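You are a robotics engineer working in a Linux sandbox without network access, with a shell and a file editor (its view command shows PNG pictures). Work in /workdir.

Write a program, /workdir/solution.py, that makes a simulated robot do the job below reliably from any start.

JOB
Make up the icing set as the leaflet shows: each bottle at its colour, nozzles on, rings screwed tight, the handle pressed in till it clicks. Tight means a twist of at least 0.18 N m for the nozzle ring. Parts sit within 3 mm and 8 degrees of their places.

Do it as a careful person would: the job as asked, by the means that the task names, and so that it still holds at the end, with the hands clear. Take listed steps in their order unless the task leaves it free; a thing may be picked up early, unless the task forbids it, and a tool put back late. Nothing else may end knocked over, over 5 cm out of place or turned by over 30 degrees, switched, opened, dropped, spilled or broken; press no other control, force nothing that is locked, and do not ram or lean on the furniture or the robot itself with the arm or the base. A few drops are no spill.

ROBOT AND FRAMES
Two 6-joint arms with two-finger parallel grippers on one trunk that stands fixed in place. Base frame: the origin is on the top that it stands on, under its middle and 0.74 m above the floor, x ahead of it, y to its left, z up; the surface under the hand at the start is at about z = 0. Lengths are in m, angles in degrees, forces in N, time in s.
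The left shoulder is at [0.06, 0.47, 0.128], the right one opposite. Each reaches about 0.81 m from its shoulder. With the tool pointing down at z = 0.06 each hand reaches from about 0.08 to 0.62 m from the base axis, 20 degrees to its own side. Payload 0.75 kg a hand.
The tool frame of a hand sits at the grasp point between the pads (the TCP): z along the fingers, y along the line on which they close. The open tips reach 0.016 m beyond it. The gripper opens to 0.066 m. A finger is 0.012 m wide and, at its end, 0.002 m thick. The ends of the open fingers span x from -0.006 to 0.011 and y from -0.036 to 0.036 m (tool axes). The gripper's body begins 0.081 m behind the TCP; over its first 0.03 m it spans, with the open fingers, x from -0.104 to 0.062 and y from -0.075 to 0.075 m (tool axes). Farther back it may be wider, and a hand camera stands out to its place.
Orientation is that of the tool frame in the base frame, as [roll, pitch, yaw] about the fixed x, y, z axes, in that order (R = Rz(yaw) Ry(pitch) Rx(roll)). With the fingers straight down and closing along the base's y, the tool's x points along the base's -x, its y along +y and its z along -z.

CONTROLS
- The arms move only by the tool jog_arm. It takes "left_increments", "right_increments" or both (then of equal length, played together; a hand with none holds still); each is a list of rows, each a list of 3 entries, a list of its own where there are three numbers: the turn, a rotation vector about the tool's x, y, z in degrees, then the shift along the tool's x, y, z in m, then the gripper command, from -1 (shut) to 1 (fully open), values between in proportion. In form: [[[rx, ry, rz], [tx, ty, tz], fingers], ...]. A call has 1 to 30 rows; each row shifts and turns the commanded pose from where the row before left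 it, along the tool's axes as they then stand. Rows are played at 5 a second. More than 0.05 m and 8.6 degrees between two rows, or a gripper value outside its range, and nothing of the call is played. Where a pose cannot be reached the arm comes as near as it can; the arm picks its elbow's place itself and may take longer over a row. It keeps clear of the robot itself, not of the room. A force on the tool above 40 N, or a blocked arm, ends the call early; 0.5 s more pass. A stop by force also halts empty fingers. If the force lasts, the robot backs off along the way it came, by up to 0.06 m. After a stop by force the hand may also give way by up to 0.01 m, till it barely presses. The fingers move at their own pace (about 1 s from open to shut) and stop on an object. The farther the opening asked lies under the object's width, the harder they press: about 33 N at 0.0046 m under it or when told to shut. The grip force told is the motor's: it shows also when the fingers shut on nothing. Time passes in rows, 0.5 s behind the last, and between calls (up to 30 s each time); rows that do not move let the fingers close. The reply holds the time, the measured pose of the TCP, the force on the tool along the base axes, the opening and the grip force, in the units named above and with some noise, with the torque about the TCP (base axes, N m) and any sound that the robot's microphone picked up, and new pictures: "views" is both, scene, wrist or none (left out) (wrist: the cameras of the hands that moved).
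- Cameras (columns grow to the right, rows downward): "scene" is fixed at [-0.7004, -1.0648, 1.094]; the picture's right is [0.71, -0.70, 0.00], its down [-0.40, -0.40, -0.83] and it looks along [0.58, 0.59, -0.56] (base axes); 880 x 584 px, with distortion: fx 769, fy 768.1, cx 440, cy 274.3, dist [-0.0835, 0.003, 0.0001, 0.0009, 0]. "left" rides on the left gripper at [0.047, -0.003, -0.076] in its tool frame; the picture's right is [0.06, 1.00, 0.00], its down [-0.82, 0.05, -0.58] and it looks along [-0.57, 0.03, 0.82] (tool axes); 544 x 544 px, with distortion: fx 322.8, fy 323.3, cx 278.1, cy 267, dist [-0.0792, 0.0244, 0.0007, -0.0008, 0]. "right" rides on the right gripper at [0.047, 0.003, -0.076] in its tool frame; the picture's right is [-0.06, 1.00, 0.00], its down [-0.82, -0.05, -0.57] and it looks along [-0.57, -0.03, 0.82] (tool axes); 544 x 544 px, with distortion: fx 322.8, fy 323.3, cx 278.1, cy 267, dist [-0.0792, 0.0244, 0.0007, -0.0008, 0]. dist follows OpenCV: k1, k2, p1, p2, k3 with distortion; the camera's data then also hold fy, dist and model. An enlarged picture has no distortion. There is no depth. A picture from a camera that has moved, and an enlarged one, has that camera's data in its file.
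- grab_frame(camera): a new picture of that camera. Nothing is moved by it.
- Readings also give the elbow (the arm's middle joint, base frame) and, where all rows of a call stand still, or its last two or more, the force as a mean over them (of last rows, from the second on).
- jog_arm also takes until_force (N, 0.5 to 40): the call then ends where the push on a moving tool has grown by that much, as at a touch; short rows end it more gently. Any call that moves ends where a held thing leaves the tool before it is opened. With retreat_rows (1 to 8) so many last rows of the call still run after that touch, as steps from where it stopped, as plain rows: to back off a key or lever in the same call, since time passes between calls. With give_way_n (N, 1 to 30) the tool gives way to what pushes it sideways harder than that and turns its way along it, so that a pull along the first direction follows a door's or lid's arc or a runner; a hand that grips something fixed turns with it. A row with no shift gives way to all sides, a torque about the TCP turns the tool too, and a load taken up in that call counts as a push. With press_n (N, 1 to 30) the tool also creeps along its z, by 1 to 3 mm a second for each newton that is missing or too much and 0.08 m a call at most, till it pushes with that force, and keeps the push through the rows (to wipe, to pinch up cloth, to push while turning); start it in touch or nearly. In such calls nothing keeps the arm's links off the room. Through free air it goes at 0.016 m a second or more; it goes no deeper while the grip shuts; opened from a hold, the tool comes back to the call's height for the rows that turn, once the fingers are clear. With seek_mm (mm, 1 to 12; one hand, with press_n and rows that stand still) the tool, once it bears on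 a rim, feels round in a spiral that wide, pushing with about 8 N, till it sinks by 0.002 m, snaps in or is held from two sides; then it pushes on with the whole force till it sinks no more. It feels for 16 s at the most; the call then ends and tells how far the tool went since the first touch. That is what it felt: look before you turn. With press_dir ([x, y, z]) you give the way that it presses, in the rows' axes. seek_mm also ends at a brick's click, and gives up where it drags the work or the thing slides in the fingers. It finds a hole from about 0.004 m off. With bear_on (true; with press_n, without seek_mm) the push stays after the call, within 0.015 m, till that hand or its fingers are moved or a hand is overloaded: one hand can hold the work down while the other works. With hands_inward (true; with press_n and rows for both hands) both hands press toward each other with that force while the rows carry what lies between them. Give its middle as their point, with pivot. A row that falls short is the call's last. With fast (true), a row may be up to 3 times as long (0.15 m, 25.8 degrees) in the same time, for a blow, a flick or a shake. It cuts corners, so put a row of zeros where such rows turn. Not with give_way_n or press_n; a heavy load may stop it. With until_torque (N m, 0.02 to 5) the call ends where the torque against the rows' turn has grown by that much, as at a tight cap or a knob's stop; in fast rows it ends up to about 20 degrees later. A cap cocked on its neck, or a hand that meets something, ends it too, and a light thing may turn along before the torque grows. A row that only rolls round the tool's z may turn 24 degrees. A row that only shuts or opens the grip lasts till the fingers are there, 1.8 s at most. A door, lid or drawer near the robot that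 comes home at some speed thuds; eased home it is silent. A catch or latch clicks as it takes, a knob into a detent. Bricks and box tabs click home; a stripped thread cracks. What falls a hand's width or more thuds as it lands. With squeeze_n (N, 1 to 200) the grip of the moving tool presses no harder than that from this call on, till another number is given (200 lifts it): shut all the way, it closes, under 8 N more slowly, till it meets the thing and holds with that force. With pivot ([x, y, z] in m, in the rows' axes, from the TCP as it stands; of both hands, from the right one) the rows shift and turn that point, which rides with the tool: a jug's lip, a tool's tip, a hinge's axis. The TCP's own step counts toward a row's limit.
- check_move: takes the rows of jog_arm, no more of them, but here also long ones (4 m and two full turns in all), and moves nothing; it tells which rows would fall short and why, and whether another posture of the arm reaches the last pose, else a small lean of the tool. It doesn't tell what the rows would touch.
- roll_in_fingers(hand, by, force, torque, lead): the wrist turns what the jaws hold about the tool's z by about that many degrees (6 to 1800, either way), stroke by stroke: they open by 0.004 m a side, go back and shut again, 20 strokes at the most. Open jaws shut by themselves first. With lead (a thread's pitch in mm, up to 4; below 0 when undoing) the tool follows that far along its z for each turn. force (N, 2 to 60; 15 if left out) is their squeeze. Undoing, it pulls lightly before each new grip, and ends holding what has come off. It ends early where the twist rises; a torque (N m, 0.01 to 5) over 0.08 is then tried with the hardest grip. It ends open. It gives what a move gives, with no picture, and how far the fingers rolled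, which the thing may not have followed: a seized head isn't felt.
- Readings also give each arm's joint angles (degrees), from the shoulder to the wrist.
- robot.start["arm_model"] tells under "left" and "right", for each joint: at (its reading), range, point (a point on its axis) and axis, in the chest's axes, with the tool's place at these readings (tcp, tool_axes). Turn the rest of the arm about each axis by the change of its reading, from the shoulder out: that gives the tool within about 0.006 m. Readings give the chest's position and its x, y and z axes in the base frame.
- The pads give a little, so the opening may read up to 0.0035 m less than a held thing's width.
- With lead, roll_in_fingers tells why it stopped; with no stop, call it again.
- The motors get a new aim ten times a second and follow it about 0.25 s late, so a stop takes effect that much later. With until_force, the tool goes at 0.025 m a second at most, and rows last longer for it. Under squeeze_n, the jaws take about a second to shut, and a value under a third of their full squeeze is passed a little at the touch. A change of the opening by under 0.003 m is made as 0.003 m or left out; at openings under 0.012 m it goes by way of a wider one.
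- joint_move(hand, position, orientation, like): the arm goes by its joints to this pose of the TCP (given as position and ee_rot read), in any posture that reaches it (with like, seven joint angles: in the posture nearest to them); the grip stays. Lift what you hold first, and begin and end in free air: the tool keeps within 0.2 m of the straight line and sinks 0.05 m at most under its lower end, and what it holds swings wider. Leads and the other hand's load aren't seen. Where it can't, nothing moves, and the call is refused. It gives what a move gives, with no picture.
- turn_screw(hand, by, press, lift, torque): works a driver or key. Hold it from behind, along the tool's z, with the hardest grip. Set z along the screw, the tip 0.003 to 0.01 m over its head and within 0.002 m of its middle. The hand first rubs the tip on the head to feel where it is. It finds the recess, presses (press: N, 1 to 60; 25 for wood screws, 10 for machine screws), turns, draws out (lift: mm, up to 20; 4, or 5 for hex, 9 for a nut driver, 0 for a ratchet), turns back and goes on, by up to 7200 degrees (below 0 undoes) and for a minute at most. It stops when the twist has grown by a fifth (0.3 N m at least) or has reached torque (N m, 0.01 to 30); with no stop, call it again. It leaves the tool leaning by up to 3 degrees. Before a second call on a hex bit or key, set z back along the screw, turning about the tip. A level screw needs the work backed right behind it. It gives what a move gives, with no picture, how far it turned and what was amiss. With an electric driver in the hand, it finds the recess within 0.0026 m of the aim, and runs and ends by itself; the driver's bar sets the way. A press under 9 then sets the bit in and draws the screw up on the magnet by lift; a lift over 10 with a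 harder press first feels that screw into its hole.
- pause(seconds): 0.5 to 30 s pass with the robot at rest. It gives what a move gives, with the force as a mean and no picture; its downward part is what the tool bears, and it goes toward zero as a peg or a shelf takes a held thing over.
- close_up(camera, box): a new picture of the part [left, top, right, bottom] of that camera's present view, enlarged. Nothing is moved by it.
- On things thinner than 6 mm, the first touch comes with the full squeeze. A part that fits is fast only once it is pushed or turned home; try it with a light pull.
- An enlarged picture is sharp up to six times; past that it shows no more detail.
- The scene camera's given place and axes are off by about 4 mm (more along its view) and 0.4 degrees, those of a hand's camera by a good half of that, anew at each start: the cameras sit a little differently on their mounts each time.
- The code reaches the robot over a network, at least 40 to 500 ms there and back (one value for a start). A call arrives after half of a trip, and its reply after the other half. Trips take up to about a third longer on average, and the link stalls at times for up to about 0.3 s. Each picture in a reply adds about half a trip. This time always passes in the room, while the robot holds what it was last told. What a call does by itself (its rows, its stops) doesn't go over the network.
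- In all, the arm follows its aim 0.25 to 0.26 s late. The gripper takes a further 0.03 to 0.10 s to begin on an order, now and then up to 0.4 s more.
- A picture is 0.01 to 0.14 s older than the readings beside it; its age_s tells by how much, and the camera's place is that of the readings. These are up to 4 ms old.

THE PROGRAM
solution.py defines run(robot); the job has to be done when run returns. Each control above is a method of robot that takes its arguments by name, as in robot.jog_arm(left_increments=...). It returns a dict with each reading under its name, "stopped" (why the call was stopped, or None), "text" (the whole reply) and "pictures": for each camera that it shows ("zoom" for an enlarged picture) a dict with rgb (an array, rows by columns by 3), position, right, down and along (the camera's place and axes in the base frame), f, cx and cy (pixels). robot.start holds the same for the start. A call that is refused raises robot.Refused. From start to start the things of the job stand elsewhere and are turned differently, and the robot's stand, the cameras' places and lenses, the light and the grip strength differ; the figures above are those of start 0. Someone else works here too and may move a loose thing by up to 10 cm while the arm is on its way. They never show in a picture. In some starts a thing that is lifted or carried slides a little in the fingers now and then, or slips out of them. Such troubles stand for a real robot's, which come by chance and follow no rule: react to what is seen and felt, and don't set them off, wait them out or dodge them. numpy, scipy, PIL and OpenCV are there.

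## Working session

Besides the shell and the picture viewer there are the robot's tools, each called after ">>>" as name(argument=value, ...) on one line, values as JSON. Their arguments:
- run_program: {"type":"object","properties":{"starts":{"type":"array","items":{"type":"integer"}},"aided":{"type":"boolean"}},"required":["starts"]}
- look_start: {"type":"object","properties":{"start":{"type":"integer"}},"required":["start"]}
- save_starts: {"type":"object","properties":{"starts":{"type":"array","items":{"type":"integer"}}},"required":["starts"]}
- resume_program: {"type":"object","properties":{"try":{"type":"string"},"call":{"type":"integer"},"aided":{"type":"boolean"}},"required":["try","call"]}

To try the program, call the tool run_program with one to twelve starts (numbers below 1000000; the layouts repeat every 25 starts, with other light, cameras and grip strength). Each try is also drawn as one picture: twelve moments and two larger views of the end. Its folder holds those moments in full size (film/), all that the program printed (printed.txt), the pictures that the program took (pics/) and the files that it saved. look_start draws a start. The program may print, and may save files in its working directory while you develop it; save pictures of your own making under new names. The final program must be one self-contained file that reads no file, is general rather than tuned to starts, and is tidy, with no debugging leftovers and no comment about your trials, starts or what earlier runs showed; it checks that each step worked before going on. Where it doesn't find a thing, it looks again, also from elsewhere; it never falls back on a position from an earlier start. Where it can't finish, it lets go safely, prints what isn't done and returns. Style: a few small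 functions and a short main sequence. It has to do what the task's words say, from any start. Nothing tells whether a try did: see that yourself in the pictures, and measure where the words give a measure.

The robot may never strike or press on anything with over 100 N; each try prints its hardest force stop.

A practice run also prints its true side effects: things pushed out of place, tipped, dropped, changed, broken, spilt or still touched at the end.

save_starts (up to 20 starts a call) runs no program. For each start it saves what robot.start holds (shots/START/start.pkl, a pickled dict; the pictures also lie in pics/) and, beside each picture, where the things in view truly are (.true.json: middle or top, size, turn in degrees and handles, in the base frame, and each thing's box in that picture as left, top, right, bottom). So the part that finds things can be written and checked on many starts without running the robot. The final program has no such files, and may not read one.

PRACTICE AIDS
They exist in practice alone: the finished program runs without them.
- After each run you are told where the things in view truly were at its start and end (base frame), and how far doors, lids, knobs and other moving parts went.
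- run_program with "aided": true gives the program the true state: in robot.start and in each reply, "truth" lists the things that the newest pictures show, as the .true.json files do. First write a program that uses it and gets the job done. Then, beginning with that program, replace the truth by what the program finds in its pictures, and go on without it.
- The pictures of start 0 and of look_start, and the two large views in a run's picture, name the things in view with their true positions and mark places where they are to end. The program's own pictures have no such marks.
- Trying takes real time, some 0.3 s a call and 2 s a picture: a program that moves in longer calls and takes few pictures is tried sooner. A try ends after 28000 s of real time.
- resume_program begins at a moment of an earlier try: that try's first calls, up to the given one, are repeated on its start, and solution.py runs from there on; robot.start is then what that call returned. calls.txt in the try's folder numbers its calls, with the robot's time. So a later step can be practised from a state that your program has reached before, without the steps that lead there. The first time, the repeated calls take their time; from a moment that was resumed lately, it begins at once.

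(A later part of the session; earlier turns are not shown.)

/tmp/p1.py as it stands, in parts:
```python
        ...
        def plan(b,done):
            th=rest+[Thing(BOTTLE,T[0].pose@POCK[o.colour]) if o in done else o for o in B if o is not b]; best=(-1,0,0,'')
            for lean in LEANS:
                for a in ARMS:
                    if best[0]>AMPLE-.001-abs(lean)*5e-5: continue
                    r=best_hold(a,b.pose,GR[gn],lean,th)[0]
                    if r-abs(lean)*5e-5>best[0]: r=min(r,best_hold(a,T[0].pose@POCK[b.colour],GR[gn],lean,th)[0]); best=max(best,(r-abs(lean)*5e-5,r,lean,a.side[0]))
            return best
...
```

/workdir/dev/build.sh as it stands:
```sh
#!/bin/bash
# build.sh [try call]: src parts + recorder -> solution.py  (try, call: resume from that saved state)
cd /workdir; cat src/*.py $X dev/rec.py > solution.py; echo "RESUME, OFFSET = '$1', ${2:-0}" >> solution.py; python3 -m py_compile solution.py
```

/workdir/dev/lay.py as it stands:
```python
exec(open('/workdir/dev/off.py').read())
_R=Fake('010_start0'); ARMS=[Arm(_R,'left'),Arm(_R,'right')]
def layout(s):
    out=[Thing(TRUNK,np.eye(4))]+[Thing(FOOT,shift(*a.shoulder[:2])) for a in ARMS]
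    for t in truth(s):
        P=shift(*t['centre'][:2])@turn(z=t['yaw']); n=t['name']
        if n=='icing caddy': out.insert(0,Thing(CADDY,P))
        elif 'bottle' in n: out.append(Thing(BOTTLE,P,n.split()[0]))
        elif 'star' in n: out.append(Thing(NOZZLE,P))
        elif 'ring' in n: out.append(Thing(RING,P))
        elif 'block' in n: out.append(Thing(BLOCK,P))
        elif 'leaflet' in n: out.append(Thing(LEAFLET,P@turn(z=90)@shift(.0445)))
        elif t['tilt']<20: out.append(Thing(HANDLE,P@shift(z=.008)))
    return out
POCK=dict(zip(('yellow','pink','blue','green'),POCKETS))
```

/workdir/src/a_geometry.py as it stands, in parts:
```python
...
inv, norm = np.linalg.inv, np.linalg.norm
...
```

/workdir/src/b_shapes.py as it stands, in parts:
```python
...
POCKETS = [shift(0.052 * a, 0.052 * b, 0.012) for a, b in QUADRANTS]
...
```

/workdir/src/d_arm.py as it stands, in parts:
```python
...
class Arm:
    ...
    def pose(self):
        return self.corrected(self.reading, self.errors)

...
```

```bash
cd /workdir
grep -v "settle\|travel" runs/020_start5/notes.txt | sed -n '/SCREW/,$p' | cut -c1-150 | grep -v "width" | head -120
```

```text
[522] SCREW left 22 10
[528]  measure ring 0.933 [-0.1 -1.1  1.7 -0.   0.3  0.4] true-est [ 1.2  0.3 -0.7] tilt 0/0 yaw -39.0 z 0.106
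[535]  free 0.0591 [  1.3  -1.5 -12.    0.8   0.8  -0.5] 34
[538]  measure ring 0.797 [-0.5 -1.3 -1.   0.1  0.2 -0.5] true-est [ 0.4  0.4 -3.4] tilt 0/0 yaw 170.0 z 0.105
[544]  free 0.0844 [ 0.9 -0.3 -0.8 -0.2  0.1 -0.4] 34
[547]  measure ring 0.879 [ 0.2  0.1 -1.9  0.   0.1 -0. ] true-est [ 0.9  0.6 -3.4] tilt 0/0 yaw 20.0 z 0.104
[554]  free 0.0654 [  0.8  -2.2 -13.2   0.7   0.7  -0.5] 34
[557]  measure ring 0.86 [-0.3  0.2 -0.6 -0.2  0.1 -0.3] true-est [ 0.7  1.6 -2.6] tilt 0/0 yaw -131.0 z 0.103
[562]  free 0.00964 [-0.2 -0.8 -0.6 -0.3  0.2 -0.6] 34
[565]  measure ring 0.857 [-0.2  0.4 -1.3 -0.2  0.3 -0.3] true-est [ 1.   1.4 -3. ] tilt 0/0 yaw 78.0 z 0.102
[572]  free 0.0465 [ -0.2  -2.8 -10.2   0.7   0.5  -0.4] 33.7
[575]  measure ring 0.835 [ 0.7 -1.1 -0.9 -0.2  0.3 -0.6] true-est [ 2.2  0.  -2.7] tilt 0/0 yaw -71.0 z 0.101
[581] SAID time_s: 781.6 | stopped in row 4 (left hand): the torque grew by the amount asked; the commanded pose is now the measured one
[583]  twist 0.00893 [ 0.1  0.1  0.1 -0.3 -0.1 -0.5] 33.7
[585]  twist 0.0847 [-0.1  0.9  1.8 -0.5 -0.1 -0.9] 33.7
[587]  twist 0.1 [-0.   0.9  1.9 -0.3 -0.1 -0.8] 33.7
[589]  twist 0.123 [ 0.1  0.9  1.8 -0.3 -0.  -0.8] 33.7
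[591]  twist 0.0975 [ 0.1  0.8  1.9 -0.2 -0.2 -0.8] 33.7
[593]  twist 0.117 [ 0.3  0.8  1.9 -0.3 -0.  -0.9] 33.7
[595]  twist 0.118 [ 0.4  0.8  2.  -0.4 -0.  -1. ] 33.7
[598]  measure ring 0.864 [ 0.2  1.  -0.6 -0.1  0.5  0.1] true-est [ 1.5  2.1 -1.8] tilt 0/0 yaw -96.0 z 0.101
[604] SAID time_s: 807.9 | stopped in row 4 (left hand): the torque grew by the amount asked; the commanded pose is now the measured one
[606]  twist -0.0231 [-0.1  0.4  1.2 -0.3 -0.2 -0.8] 34
[608]  twist 0.0908 [-0.7  0.8  1.4 -0.2 -0.  -1.3] 34
[610]  twist 0.212 [-0.3  0.5  1.4 -0.1  0.  -1.9] 34
[612]  twist 0.409 [-0.3  0.6  1.5 -0.2  0.  -3.1] 34
[615]  measure ring 0.857 [-1.3 -0.2  1.1  0.   0.1  0. ] true-est [ 0.3  1.2 -1.2] tilt 0/0 yaw -107.0 z 0.101
[615] ring at 94.4
[616] STATE  cpu 65 sim 821
[616] SCREW left 42 0
[623]  measure ring 0.931 [ 0.9  0.   1.1 -0.1  0.2  0.1] true-est [ 1.   1.  -0.4] tilt 0/0 yaw -37.0 z 0.106
[633]  free 0.0692 [-0.6  1.2  1.2  0.1  0.2 -0.6] 34.3
[637]  measure ring 0.805 [-0.3  0.1 -2.1 -0.2  0.6 -0.2] true-est [ 0.1  1.  -3.4] tilt 0/0 yaw 13.0 z 0.104
[645]  free 0.0336 [ 0.6  0.6 -2.2  0.2  0.  -0.1] 35
[649]  measure ring 0.892 [-0.5 -0.5 -2.1 -0.3  0.1 -0.3] true-est [-0.6 -0.1 -3.3] tilt 0/0 yaw 61.0 z 0.102
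[654]  free 0.0439 [ 0.2 -0.1 -3.4  0.3  0.1 -0.5] 34
[658]  measure ring 0.898 [ 0.6 -0.6 -2.  -0.3  0.1 -0.3] true-est [ 0.9 -0.6 -3.2] tilt 0/0 yaw 110.0 z 0.1
[662] SAID time_s: 927.8 | stopped in row 21 (left hand): the torque grew by the amount asked; the commanded pose is now the measured one
[664]  twist 0.0791 [-0.  -0.3  0.  -0.  -0.1 -1.7] 35
[666]  twist 0.149 [ 0.2 -0.3  0.  -0.1 -0.1 -2.2] 35
[668]  twist 0.0848 [ 0.4 -0.5  0.  -0.1 -0.1 -1.9] 35
[670]  twist 0.18 [ 0.5 -0.5  0.  -0.1 -0.1 -2.6] 35
[672]  twist 0.301 [ 0.2 -0.4 -0.  -0.  -0.1 -3.2] 35
[674]  twist 0.214 [-0.2 -0.  -0.   0.  -0.  -2.7] 35
[676]  twist 0.23 [-0.2 -0.1 -0.  -0.  -0.  -2.6] 34.7
[679]  measure ring 0.872 [-0.4  0.8 -1.2 -0.2 -0.1 -0. ] true-est [-0.6  1.  -2.2] tilt 0/0 yaw -49.0 z 0.099
[685] SAID time_s: 957.1 | stopped in row 3 (left hand): the torque grew by the amount asked; the commanded pose is now the measured one
[687]  twist -0.00516 [ 0.2  0.   0.2 -0.1  0.1 -0.9] 34.7
[689]  twist 0.16 [ 0.   0.1  0.3 -0.   0.2 -1.8] 34.7
[691]  twist 0.433 [-0.2  0.2  0.2  0.   0.1 -3.5] 34.7
[694]  measure ring 0.92 [ 0.4  0.   0.2  0.2  0.7 -0.1] true-est [ 0.8  0.2 -1. ] tilt 0/0 yaw -48.0 z 0.099
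[694] ring at 91.4
[695] STATE  cpu 67 sim 968
[695] SCREW right 42 0
[702]  measure ring 0.962 [ 0.5  0.   1.3 -0.   0.1 -0.1] true-est [ 0.7  1.1 -0.7] tilt 0/0 yaw -40.0 z 0.106
[713]  free 0.0772 [ 0.9  0.8 -2.5 -0.5  0.  -0.7] 34.3
[717]  measure ring 0.941 [ 0.2 -0.3 -2.4 -0.1 -0.1  0.1] true-est [ 1.3  0.  -4. ] tilt 0/0 yaw 8.0 z 0.104
[725]  free 0.0589 [-0.  -0.4  2.5  0.4 -0.4 -0.4] 34.7
[729]  measure ring 0.94 [ 0.3  0.1 -2.2  0.1  0.1 -0. ] true-est [ 1.1  0.3 -3.6] tilt 0/0 yaw 56.0 z 0.102
[737]  free 0.052 [ 0.4  0.1 -2.7 -0.1 -0.1 -0.2] 34.7
[741]  measure ring 0.865 [-1.  -0.7 -1.9  0.1  0.   0.4] true-est [-0.2  0.2 -3.4] tilt 0/0 yaw 108.0 z 0.1
[745] SAID time_s: 1090.0 | stopped in row 23 (right hand): the torque grew by the amount asked; the commanded pose is now the measured one
[747]  twist 0.0252 [-0.3  0.1  0.1  0.1  0.1 -1.2] 34.3
[749]  twist 0.0149 [ 0.1 -0.1  0.1  0.1 -0.  -1.3] 34.3
[751]  twist 0.255 [ 0.1 -0.   0.1  0.1 -0.  -2.9] 34.3
[753]  twist 0.549 [ 0.1 -0.   0.1  0.1  0.  -4.7] 34.3
[756]  measure ring 0.96 [-0.3  0.6 -0.1  0.3  0.1 -0.1] true-est [ 1.8  1.  -2.4] tilt 0/0 yaw -52.0 z 0.099
[756] ring at 92.4
[757] STATE  cpu 68 sim 1.1e+03
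[757] SCREW right 42 8.54e-07
[764]  measure ring 0.962 [ 1.1 -0.   1.5  0.1 -0.  -0. ] true-est [ 1.8 -0.  -0.3] tilt 0/0 yaw -111.0 z 0.106
[773]  free 0.0763 [ 0.4 -0.8  1.5  0.1 -0.2 -0.7] 34.3
[777]  measure ring 0.958 [ 0.2  0.2 -2.2  0.   0.1 -0.1] true-est [ 0.7  0.  -3.8] tilt 0/0 yaw -62.0 z 0.104
[785]  free 0.0225 [ 0.2 -1.3 -0.7 -0.4  0.1 -0.2] 34
[789]  measure ring 0.908 [-1.5 -0.1 -2.2 -0.2  0.1  0.3] true-est [-1.5 -0.2 -3.5] tilt 0/0 yaw -13.0 z 0.102
[797]  free 0.0556 [ 0.1 -0.2 -0.4 -0.4  0.2 -0.5] 35
[801]  measure ring 0.94 [ 0.9 -0.3 -2.3  0.1  0.1  0.3] true-est [ 1.  -0.1 -3.3] tilt 0/0 yaw 35.0 z 0.1
[807] SAID time_s: 1222.8 | stopped in row 21 (right hand): the torque grew by the amount asked; the commanded pose is now the measured one
[809]  twist 0.0984 [ 0.  -0.2 -0.  -0.   0.  -1.5] 34
[811]  twist 0.133 [ 0.1 -0.1 -0.  -0.   0.  -1.3] 34
[813]  twist 0.14 [ 0.1 -0.1  0.  -0.   0.  -1.7] 34
[815]  twist 0.202 [ 0.3 -0.2  0.  -0.   0.  -2. ] 34
[817]  twist 0.19 [ 0.4 -0.2  0.   0.   0.1 -2.1] 34
[819]  twist 0.204 [ 0.5 -0.2  0.   0.   0.1 -2. ] 34
[821]  twist 0.337 [ 0.5 -0.2  0.   0.1  0.  -2.8] 34
[824]  measure ring 0.91 [-0.6 -0.4 -1.   0.3  0.2 -0.4] true-est [ 0.2  0.2 -2.1] tilt 0/0 yaw -128.0 z 0.099
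[830] SAID time_s: 1252.1 | stopped in row 3 (right hand): the torque grew by the amount asked; the commanded pose is now the measured one
[832]  twist 0.00298 [ 0.1 -0.1 -0.1  0.   0.1 -2.4] 34
[834]  twist 0.0572 [-0.  -0.3  0.  -0.   0.1 -2.6] 34
[836]  twist 0.078 [ 0.2 -0.2  0.   0.   0.  -2.9] 34
[838]  twist 0.379 [-0.  -0.   0.   0.   0.1 -4.5] 34
[841]  measure ring 0.927 [ 0.2 -0.   0.8 -0.2  0.3 -0.1] true-est [ 0.7  0.6 -1.1] tilt 0/0 yaw -128.0 z 0.099
[841] ring at 92
[842] STATE  cpu 71 sim 1.26e+03
[843] TAKE handle left 20 0.00775
[849]  measure handle 0.977 [-0.  -0.5 -1.   0.3  0.3 -1.5] true-est [-0.  -0.4 -0.1] tilt 0/0 yaw -86.0 z 0.074
[856]  in hand 0.977 [-1.3  0.3 -0.7 -0.3 -0.6  0.1] 28.4 true-est [0.2 0.6 0.4] tilt 1/1 yaw -86.0 z 0.132
[862]  in hand 0.931 [ 0.   0.1  0.  -0.   0.1  0. ] 28.4 true-est [1.1 0.8 0.1] tilt 0/0 yaw -103.0 z 0.175
[862]  caddy 0.977 86 [-0.1  0.4  0.   0.   0.  -0. ]
[867]  in hand 0.914 [ 0.   0.2  0.2  0.   0.  -0. ] 28.4 true-est [ 1.   0.5 -0. ] tilt 1/1 yaw -104.0 z 0.134
[868]  lower [ 0.8 -0.6 -0.1  0.4  0.4  0.2] [10.5, -18.6, 4.1]
[869]  in hand 0.845 [-0.2 -0.3 -0.1  0.1 -0.2 -0. ] 28.4 true-est [1.3 0.1 0.1] tilt 1/1 yaw -104.0 z 0.11
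[872]  measure handle 0.826 [ 0.6 -0.1 -2.5  1.   0.8  0. ] true-est [ 2.3  0.1 -0.9] tilt 0/1 yaw -103.0 z 0.109
[872]  placed [ 0.4 -0.6 -2.2]
[873] STATE  cpu 74 sim 1.31e+03
[878]  measure handle 0.872 [-0.3  0.5 -1.4 -0.1  0.1  0.1] true-est [ 1.2  0.9 -0.6] tilt 0/0 yaw -103.0 z 0.109
[883]  press [-0.1  0.5  1.1 -0.1  0.1  0.2] [ 3.7 -3.6 -3.9  0.1 -0.  -2.4] [-3.3, -4.6, -0.7]
[884]  press [-0.3 -0.9  1.1 -0.6  0.3  0.1] [ 3.6 -3.  -7.9  0.   0.1 -2.2] [4.7, 6.6, 8.6]
[885]  press [-0.2 -0.6  1.2 -0.6  0.3  0.1] [  3.3  -3.9 -11.9  -0.6   0.4  -2.1] [9.6, 14.4, 15.6]
[886]  press [-0.6  0.2  1.5 -0.5  0.5  0. ] [  3.1  -4.5 -15.9  -1.2   0.7  -2. ] [6.4, 10.6, 15.6]
[887]  press [ 0.1  0.5  1.6 -0.1  0.1  0. ] [  2.6  -4.3 -19.9  -1.7   1.2  -2. ] [-8.4, -13.3, 6.4]
[888]  press [-0.1  0.2  1.5 -0.4  0.2 -0.1] [  2.7  -3.7 -23.9  -1.8   1.3  -1.9] [6.8, 10.2, 22.4]
[889]  press [ 0.   0.3  1.7 -0.3  0.1  0. ] [  2.7  -3.5 -27.9  -2.2   1.5  -2. ] [-10.0, -14.5, 12.7]
[890] SAID time_s: 1330.0 | heard: snap
[890]  press [-0.4 -1.3  2.2 -0.7  0.4 -0.1] [  2.7  -3.2 -31.9  -2.5   1.6  -2. ] [6.8, 10.9, 26.7]
[894]  measure handle 0.887 [-0.   0.5 -0.8  0.1 -0.2  0.1] true-est [ 1.3  0.3 -0.2] tilt 0/0 yaw -103.0 z 0.108
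[932] SURVEY caddy 0.95 [ 0.2 -0.3 -0.  -0.  -0.  -0. ]
[932]   seat green bottle 0.946 [ 0.8  0.6  1.1  0.6 -0.1 -1.4]
[932]   seat pink bottle 0.996 [ 0.3 -0.4  1.2 -0.1 -0.2  0.1]
[932]   seat yellow bottle 0.959 [ 0.9  1.   0.5  0.8  0.5 -1.6]
```

```bash
cd /workdir && cat > dev/n.sh <<'E'
#!/bin/bash
# n.sh run from to [grep -v pattern]
awk -v a=$2 -v b=$3 '{n=substr($1,2)+0} n>=a && n<=b' /workdir/runs/$1/notes.txt | grep -v "${4:-zzzz}" | cut -c1-${W:-170}
E
chmod +x dev/n.sh; dev/n.sh 020_start5 575 580; dev/n.sh 020_start5 598 603; echo; dev/n.sh 020_start5 75 95;  echo; dev/n.sh 020_start0 248 295 settle; echo; dev/n.sh 020_start4 322 372 settle; echo; dev/n.sh 020_start3 100 160 settle; W=600 dev/n.sh 020_start3 232 300 settle; python3 - <<'E'
exec(open('/workdir/dev/lay.py').read())
print(sorted([round(max(min(norm(((layout(s)[0].pose@p)[:3,3]-a.shoulder)[:2]) for a in ARMS) for p in POCKETS),3).item() for s in range(25)])[-10:])
E
```

```text
[575]  measure ring 0.835 [ 0.7 -1.1 -0.9 -0.2  0.3 -0.6] true-est [ 2.2  0.  -2.7] tilt 0/0 yaw -71.0 z 0.101
[576]    settle 0 [ 0.4  1.2 -0. ] [-0.   0.1  0. ]
[577]    settle 0 [0.4 1.  2.2] [-0.2 -0.  -0. ]
[578]    settle 0 [0.5 0.8 2.6] [-0.2 -0.   0.1]
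[579]    settle 0 [-1.  -0.5  2.8] [-0.1 -0.3 -0. ]
[580]  width 33.7 30.2
[598]  measure ring 0.864 [ 0.2  1.  -0.6 -0.1  0.5  0.1] true-est [ 1.5  2.1 -1.8] tilt 0/0 yaw -96.0 z 0.101
[599]    settle 0 [-1.   0.6  1.7] [ 0.1 -0.2  0. ]
[600]    settle 0 [1.2 0.6 1.6] [-0.4  0.1  0. ]
[601]    settle 0 [1.3 0.4 1.6] [-0.4  0.1 -0.3]
[602]    settle 0 [0.6 0.  6.2] [-0.4 -0.3  0.2]
[603]  width 34 29.9

[76]  in hand 0.692 [-0.2  0.5 -0.4 -0.3 -0.3  0.4] 44.6 true-est [ 0.7  1.  -0.8] tilt 1/1 yaw 175.0 z 0.139
[76]  caddy 1 90 [-0.4  0.5  0.  -0.   0.  -0. ]
[77]    settle 0.018 [ 0.1  0.8 -4.1] [-0.   0.   0.3]
[78]    settle 0.008 [-0.1 -0.2  2. ] [-0.3 -0.3 -0.1]
[79]    settle 0.003 [ 0.3 -0.7  8.5] [-0.5 -0.3 -0. ]
[80]    settle 0 [ 0.5 -0.9  6.7] [-0.5 -0.4 -0.2]
[81]    settle 0 [ 0.2 -0.9  6.4] [-0.3 -0.2 -0.2]
[82]    settle 0 [ 1.4 -0.3  4.6] [-0.2 -0.5 -0. ]
[83]    settle 0 [ 0.5  0.9 -1.7] [ 0.2 -0.1  0.1]
[84]  in hand 0.704 [-0.1  0.3 -0.2 -0.  -0.2  0.3] 44.6 true-est [ 0.9  1.1 -0.5] tilt 2/0 yaw 175.0 z 0.096
[85]  lower [-1.6  0.4 -9.5  0.9  0.8  0.3] [16.1, -18.5, 0.0]
[86]  lower [-0.9 -0.2 -4.1  0.9  0.8  0.2] [17.1, -19.5, -0.6]
[87]  lower [-1.2 -0.4 -1.9  1.   0.8  0.1] [15.4, -18.5, -0.8]
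[88]  in hand 0.71 [-3.3 -0.6  2.1  0.3 -1.9 -0.4] 44.6 true-est [ 0.6  3.6 -0.4] tilt 2/3 yaw 175.0 z 0.063
[91]  measure green bottle 0.87 [-0.3  1.7 -1.1  1.2 -0.1  0.5] true-est [ 0.6  1.6 -2.4] tilt 0/3 yaw 176.0 z 0.061
[91]  placed [ 0.8 -2.8  0.9]
[91] TROUBLE the green bottle does not sit right
[94]   travel 0.03 0.025 0 0

[248] STATE  cpu 38 sim 334
[250] TAKE nozzle left 20 0.00465
[251]   travel 0.03 0.025 0 0
[253]   travel 0.03 0.025 0 0
[255]  measure nozzle 0.172 [-0.1  3.6 -0.  -0.  -0.  -0. ] true-est [ 64.9 -39.3  -0.4] tilt 0/0 yaw 67.0 z 0.016
[255] TROUBLE the nozzle is not where it should be
[258]   travel 0.03 0.025 0 0
[295] SURVEY caddy 0.929 [ 0.2  0.1 -0.   0.1 -0.  -0.1]
[295]   seat green bottle 0.831 [-1.   2.2  1.   0.   0.6  0. ]
[295]   seat yellow bottle 0.803 [-0.3  0.4  0.6  0.  -0.5 -0.6]
[295]   seat pink bottle 0.798 [ 0.6  0.1  0.2 -0.2 -0.1 -0. ]
[295]   seat blue bottle 0.821 [ 0.1  0.1  1.1 -0.3 -0.3  0.2]
[295]   seat nozzle 0.679 [-0.2 -0.3 -1.3 -0.4  1.6 -0. ]
[295]   seat nozzle 0.723 [-0.3 -0.2  0.3  1.4  1.4  0. ]
[295] find ring [np.float64(1.34), np.float64(1.3), np.float64(1.29), np.float64(1.26), np.float64(0.8)]
[295] find handle [np.float64(1.07), np.float64(0.71)]
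[295] find block [np.float64(1.35)]
[295] find nozzle [np.float64(1.28), np.float64(1.26), np.float64(0.91)]
[295] STOCK [('ring', [365.0, -207.0, 9.0], 0), ('ring', [161.0, -117.0, 9.0], 0), ('ring', [231.0, -286.0, 9.0], 0), ('ring', [183.0, -217.0, 10.0], 0), ('handle', [124.

[325]  in hand 0.714 [ 0.6  0.1 -3.3  0.1 -1.5  0. ] 16.7 true-est [ 4.  -6.5 -4.6] tilt 1/1 yaw -149.0 z 0.131
[326]  lower [-1.2  0.6 -2.7  1.   0.3  0. ] [1.7, -2.1, 12.1]
[327]  lower [-1.1  0.2 -1.   1.1  0.3  0.1] [0.9, -0.2, 14.0]
[328]  in hand 0.646 [ 0.7 -0.1  2.7  0.3  6.6 -0. ] 16.7 true-est [ 4.2 -4.6  0.4] tilt 0/6 yaw -149.0 z 0.118
[331]  measure nozzle 0.676 [ 0.4  1.2 -1.8 -1.5 -2.9 -0.3] true-est [ 3.2 -2.6  1.4] tilt 0/6 yaw -143.0 z 0.119
[331]  placed [ 1.7  1.5 -3.4]
[331] TROUBLE the nozzle does not sit right
[334]   travel 0.03 0.025 0 0
[371] SURVEY caddy 0.93 [ 0.2  0.2 -0.3 -0.  -0.3 -0.2]
[371]   seat pink bottle 0.935 [-0.1 -1.6  1.3  0.4  0.2 -0.3]
[371]   seat blue bottle 0.819 [-0.6 -1.6 -0.9 -0.3  0.6 -0. ]
[371]   seat yellow bottle 0.925 [ 0.2 -0.5  0.7 -0.3  0.  -0.7]
[371]   seat green bottle 0.863 [ 0.  -0.8  1.  -0.3  0.1  0.2]
[371]   seat nozzle 0.785 [ 0.3 -0.6  0.1 -0.1  1.2 -0. ]
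[371]   seat nozzle 0.759 [-0.1 -0.4  0.1 -0.8  1.7  0.1]
[371]   seat nozzle 0.809 [ 0.4 -0.7  0.5 -0.7  1.3  0.1]
[371]   seat nozzle 0.651 [-0.3  0.6 -0.3  0.5 -0.1 -0.1]
[371] find ring [np.float64(1.37), np.float64(1.37), np.float64(1.35), np.float64(1.33), np.float64(0.84)]
[371] find handle [np.float64(1.1)]
[371] find block [np.float64(1.4)]
[371] STOCK [('ring', [242.0, -218.0, 9.0], 0), ('ring', [220.0, -101.0, 9.0], 0), ('ring', [147.0, -43.0, 8.0], 0), ('ring', [178.0, -244.0, 9.0], 0), ('handle', [290.0,
[372] STATE  cpu 47 sim 522

[101]   travel 0.03 0.025 0.19 0
[103]  in hand 0.852 [-0.1  0.1 -0.1 -0.   0.1 -0.1] 44.4 true-est [2.8 0.5 0.6] tilt 1/0 yaw 79.0 z 0.139
[103]  caddy 0.948 115 [ 0.  -0.4  0.  -0.  -0.  -0.1]
[111]  in hand 0.82 [-0.2 -0.2 -0.1  0.  -0.2  0.1] 44.4 true-est [2.8 1.3 0.4] tilt 0/0 yaw 79.0 z 0.093
[113]  lower [ -1.4  -4.6 -17.8  -1.9   0.2   0.3] [-2.1, -2.5, 20.0]
[114]  lower [ -1.3  -3.4 -12.1  -1.5   0.2   0.5] [-1.2, -6.6, 18.8]
[115]  lower [-1.3 -2.4 -7.3 -1.2  0.   0.3] [-2.1, -6.7, 18.4]
[116]  in hand 0.328 [ 0.7  0.5  0.8 -0.3  1.   0.1] 44.7 true-est [ 1.6 -6.7 12.9] tilt 25/1 yaw 79.0 z 0.081
[116] TROUBLE the pink bottle has slipped
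[117] SET DOWN [ 360. -150.    0.] 1
[124]   travel -0.00913 -0.0095 0.3 0
[126]  in hand 0.277 [ 0.7  1.  -0.  -0.1  1.  -0. ] 44.4 true-est [ 3.7 -6.5 12.5] tilt 25/1 yaw 90.0 z 0.126
[131]  lower [ 1.   1.6  1.3 -0.1 -0.1 -0.1] [-0.2, 0.9, 3.0]
[132]  in hand 0.296 [-0.9  0.2  9.2  0.1 -0.8  0.1] 44.4 true-est [ 2.4 -6.6 22. ] tilt 25/1 yaw 90.0 z 0.061
[135]   travel 0.03 0.025 0 0
[234]  in hand 0.79 [ 0.1  0.5 -0.1 -0.1 -0.1  0.2] 44.4 true-est [ 3.   1.5 -0.5] tilt 0/0 yaw 169.0 z 0.093
[239]  lower [ -2.3   0.  -10.    0.8   0.6  -0.4] [-2.0, 5.6, 17.3]
[240]  lower [-2.5 -1.3 -4.9  0.4  0.5 -0.2] [-1.6, 9.5, 17.4]
[241]  lower [-3.  -3.1  2.6 -0.1  0.3  0.1] [-3.1, 9.8, 15.4]
[242]  in hand 0.192 [10.9 -0.5 48.7  0.6  8.5 -0. ] 44.7 true-est [ 3.2  8.9 62.1] tilt 39/9 yaw 169.0 z 0.072
[242] TROUBLE the green bottle has slipped
[243] SET DOWN [360. 400.   0.] 1
[249]   travel -0.00907 -0.0095 0.3 0
[252]  in hand 0.197 [ 4.3  3.4 54.7 -0.4  4.7  0.1] 44.4 true-est [-9.1 -2.7 67.4] tilt 40/4 yaw -90.0 z 0.129
[257]  lower [ 0.2 -0.9  2.2 -0.  -0.2 -0.1] [1.4, 0.0, 3.4]
[258]  in hand 0.246 [16.7 -1.4 42.1  0.6 13.  -0. ] 44.4 true-est [-3.2  1.2 56.1] tilt 40/13 yaw -90.0 z 0.06
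[261]   travel 0.03 0.025 0 0
[298] SURVEY caddy 0.95 [ 0.1 -0.1  0.1 -0.   0.   0.1]
[298]   seat blue bottle 0.838 [ 0.3  0.6  0.4 -0.  -0.3  0.3]
[298]   seat pink bottle 0.8 [-0.4  0.8  0.4  0.3  0.3  0.1]
[298]   seat green bottle 0.297 [-0.2  1.5 -0.1  2.1  0.4  1.8]
[298] find bottle [np.float64(1.21)]
[298] find bottle [np.float64(1.35)]
[298] find ring [np.float64(1.29), np.float64(1.27), np.float64(1.26), np.float64(1.23), np.float64(0.84), np.float64(0.73)]
[298] find handle [np.float64(1.25), np.float64(0.86), np.float64(0.84), np.float64(0.73)]
[298] find block []
[298] find nozzle [np.float64(1.21), np.float64(1.16), np.float64(1.15), np.float64(1.14), np.float64(0.86), np.float64(0.79)]
[298] STOCK [('yellow bottle', [269.0, 212.0, 50.0], 0), ('green bottle', [322.0, 393.0, 24.0], 90), ('ring', [169.0, -175.0, 9.0], 0), ('ring', [43.0, -212.0, 10.0], 0), ('ring', [124.0, -307.0, 9.0], 0), ('ring', [165.0, -115.0, 9.0], 0), ('handle', [221.0, 404.0, 74.0], 0), ('nozzle', [49.0, 285.0, 16.0], 0), ('nozzle', [61.0, 154.0, 15.0], 0), ('nozzle', [137.0, 211.0, 15.0], 0), ('nozzle', [106.0, 258.0, 15.0], 0), ('block', [221.0, 404.0, 14.0], 0)]
[299] STATE  cpu 49 sim 504
[299] TROUBLE there is no way to take the green bottle
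[0.546, 0.559, 0.56, 0.563, 0.563, 0.563, 0.565, 0.565, 0.569, 0.577]
```

```bash
cd /workdir && wc -l src/*.py dev/*.py && ls runs | tail -20
```

```text
    79 src/a_geometry.py
   120 src/b_shapes.py
   125 src/c_view.py
   166 src/d_arm.py
   121 src/e_finding.py
   108 src/f_planning.py
   114 src/g_bench.py
   275 src/h_handling.py
    18 dev/a1.py
    33 dev/a10.py
    18 dev/a2.py
    22 dev/a3.py
    10 dev/a4.py
    17 dev/a5.py
    26 dev/a6.py
    13 dev/a7.py
     7 dev/a8.py
    15 dev/a9.py
    18 dev/b1.py
    32 dev/b2.py
    13 dev/b3.py
    46 dev/base0.py
    11 dev/cam.py
    24 dev/kin.py
    23 dev/lag.py
    15 dev/lay.py
    23 dev/layouts.py
    11 dev/mont.py
    52 dev/off.py
    57 dev/rec.py
    22 dev/refine.py
    26 dev/shape0.py
     7 dev/show.py
     4 dev/truth.py
    70 dev/vis0.py
    26 dev/x_1.py
    28 dev/x_2.py
    15 dev/x_3.py
     8 dev/x_4.py
    16 dev/x_5.py
    10 dev/x_grip.py
    15 dev/x_survey.py
  1859 total
010_start1
010_start11
010_start17
010_start21
010_start3
011_start0
012_start2
012_start6
013_start6
014_start6
015_start6
016_start6
017_start6
018_start0
018_start6
019_start6
020_start0
020_start3
020_start4
020_start5
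```

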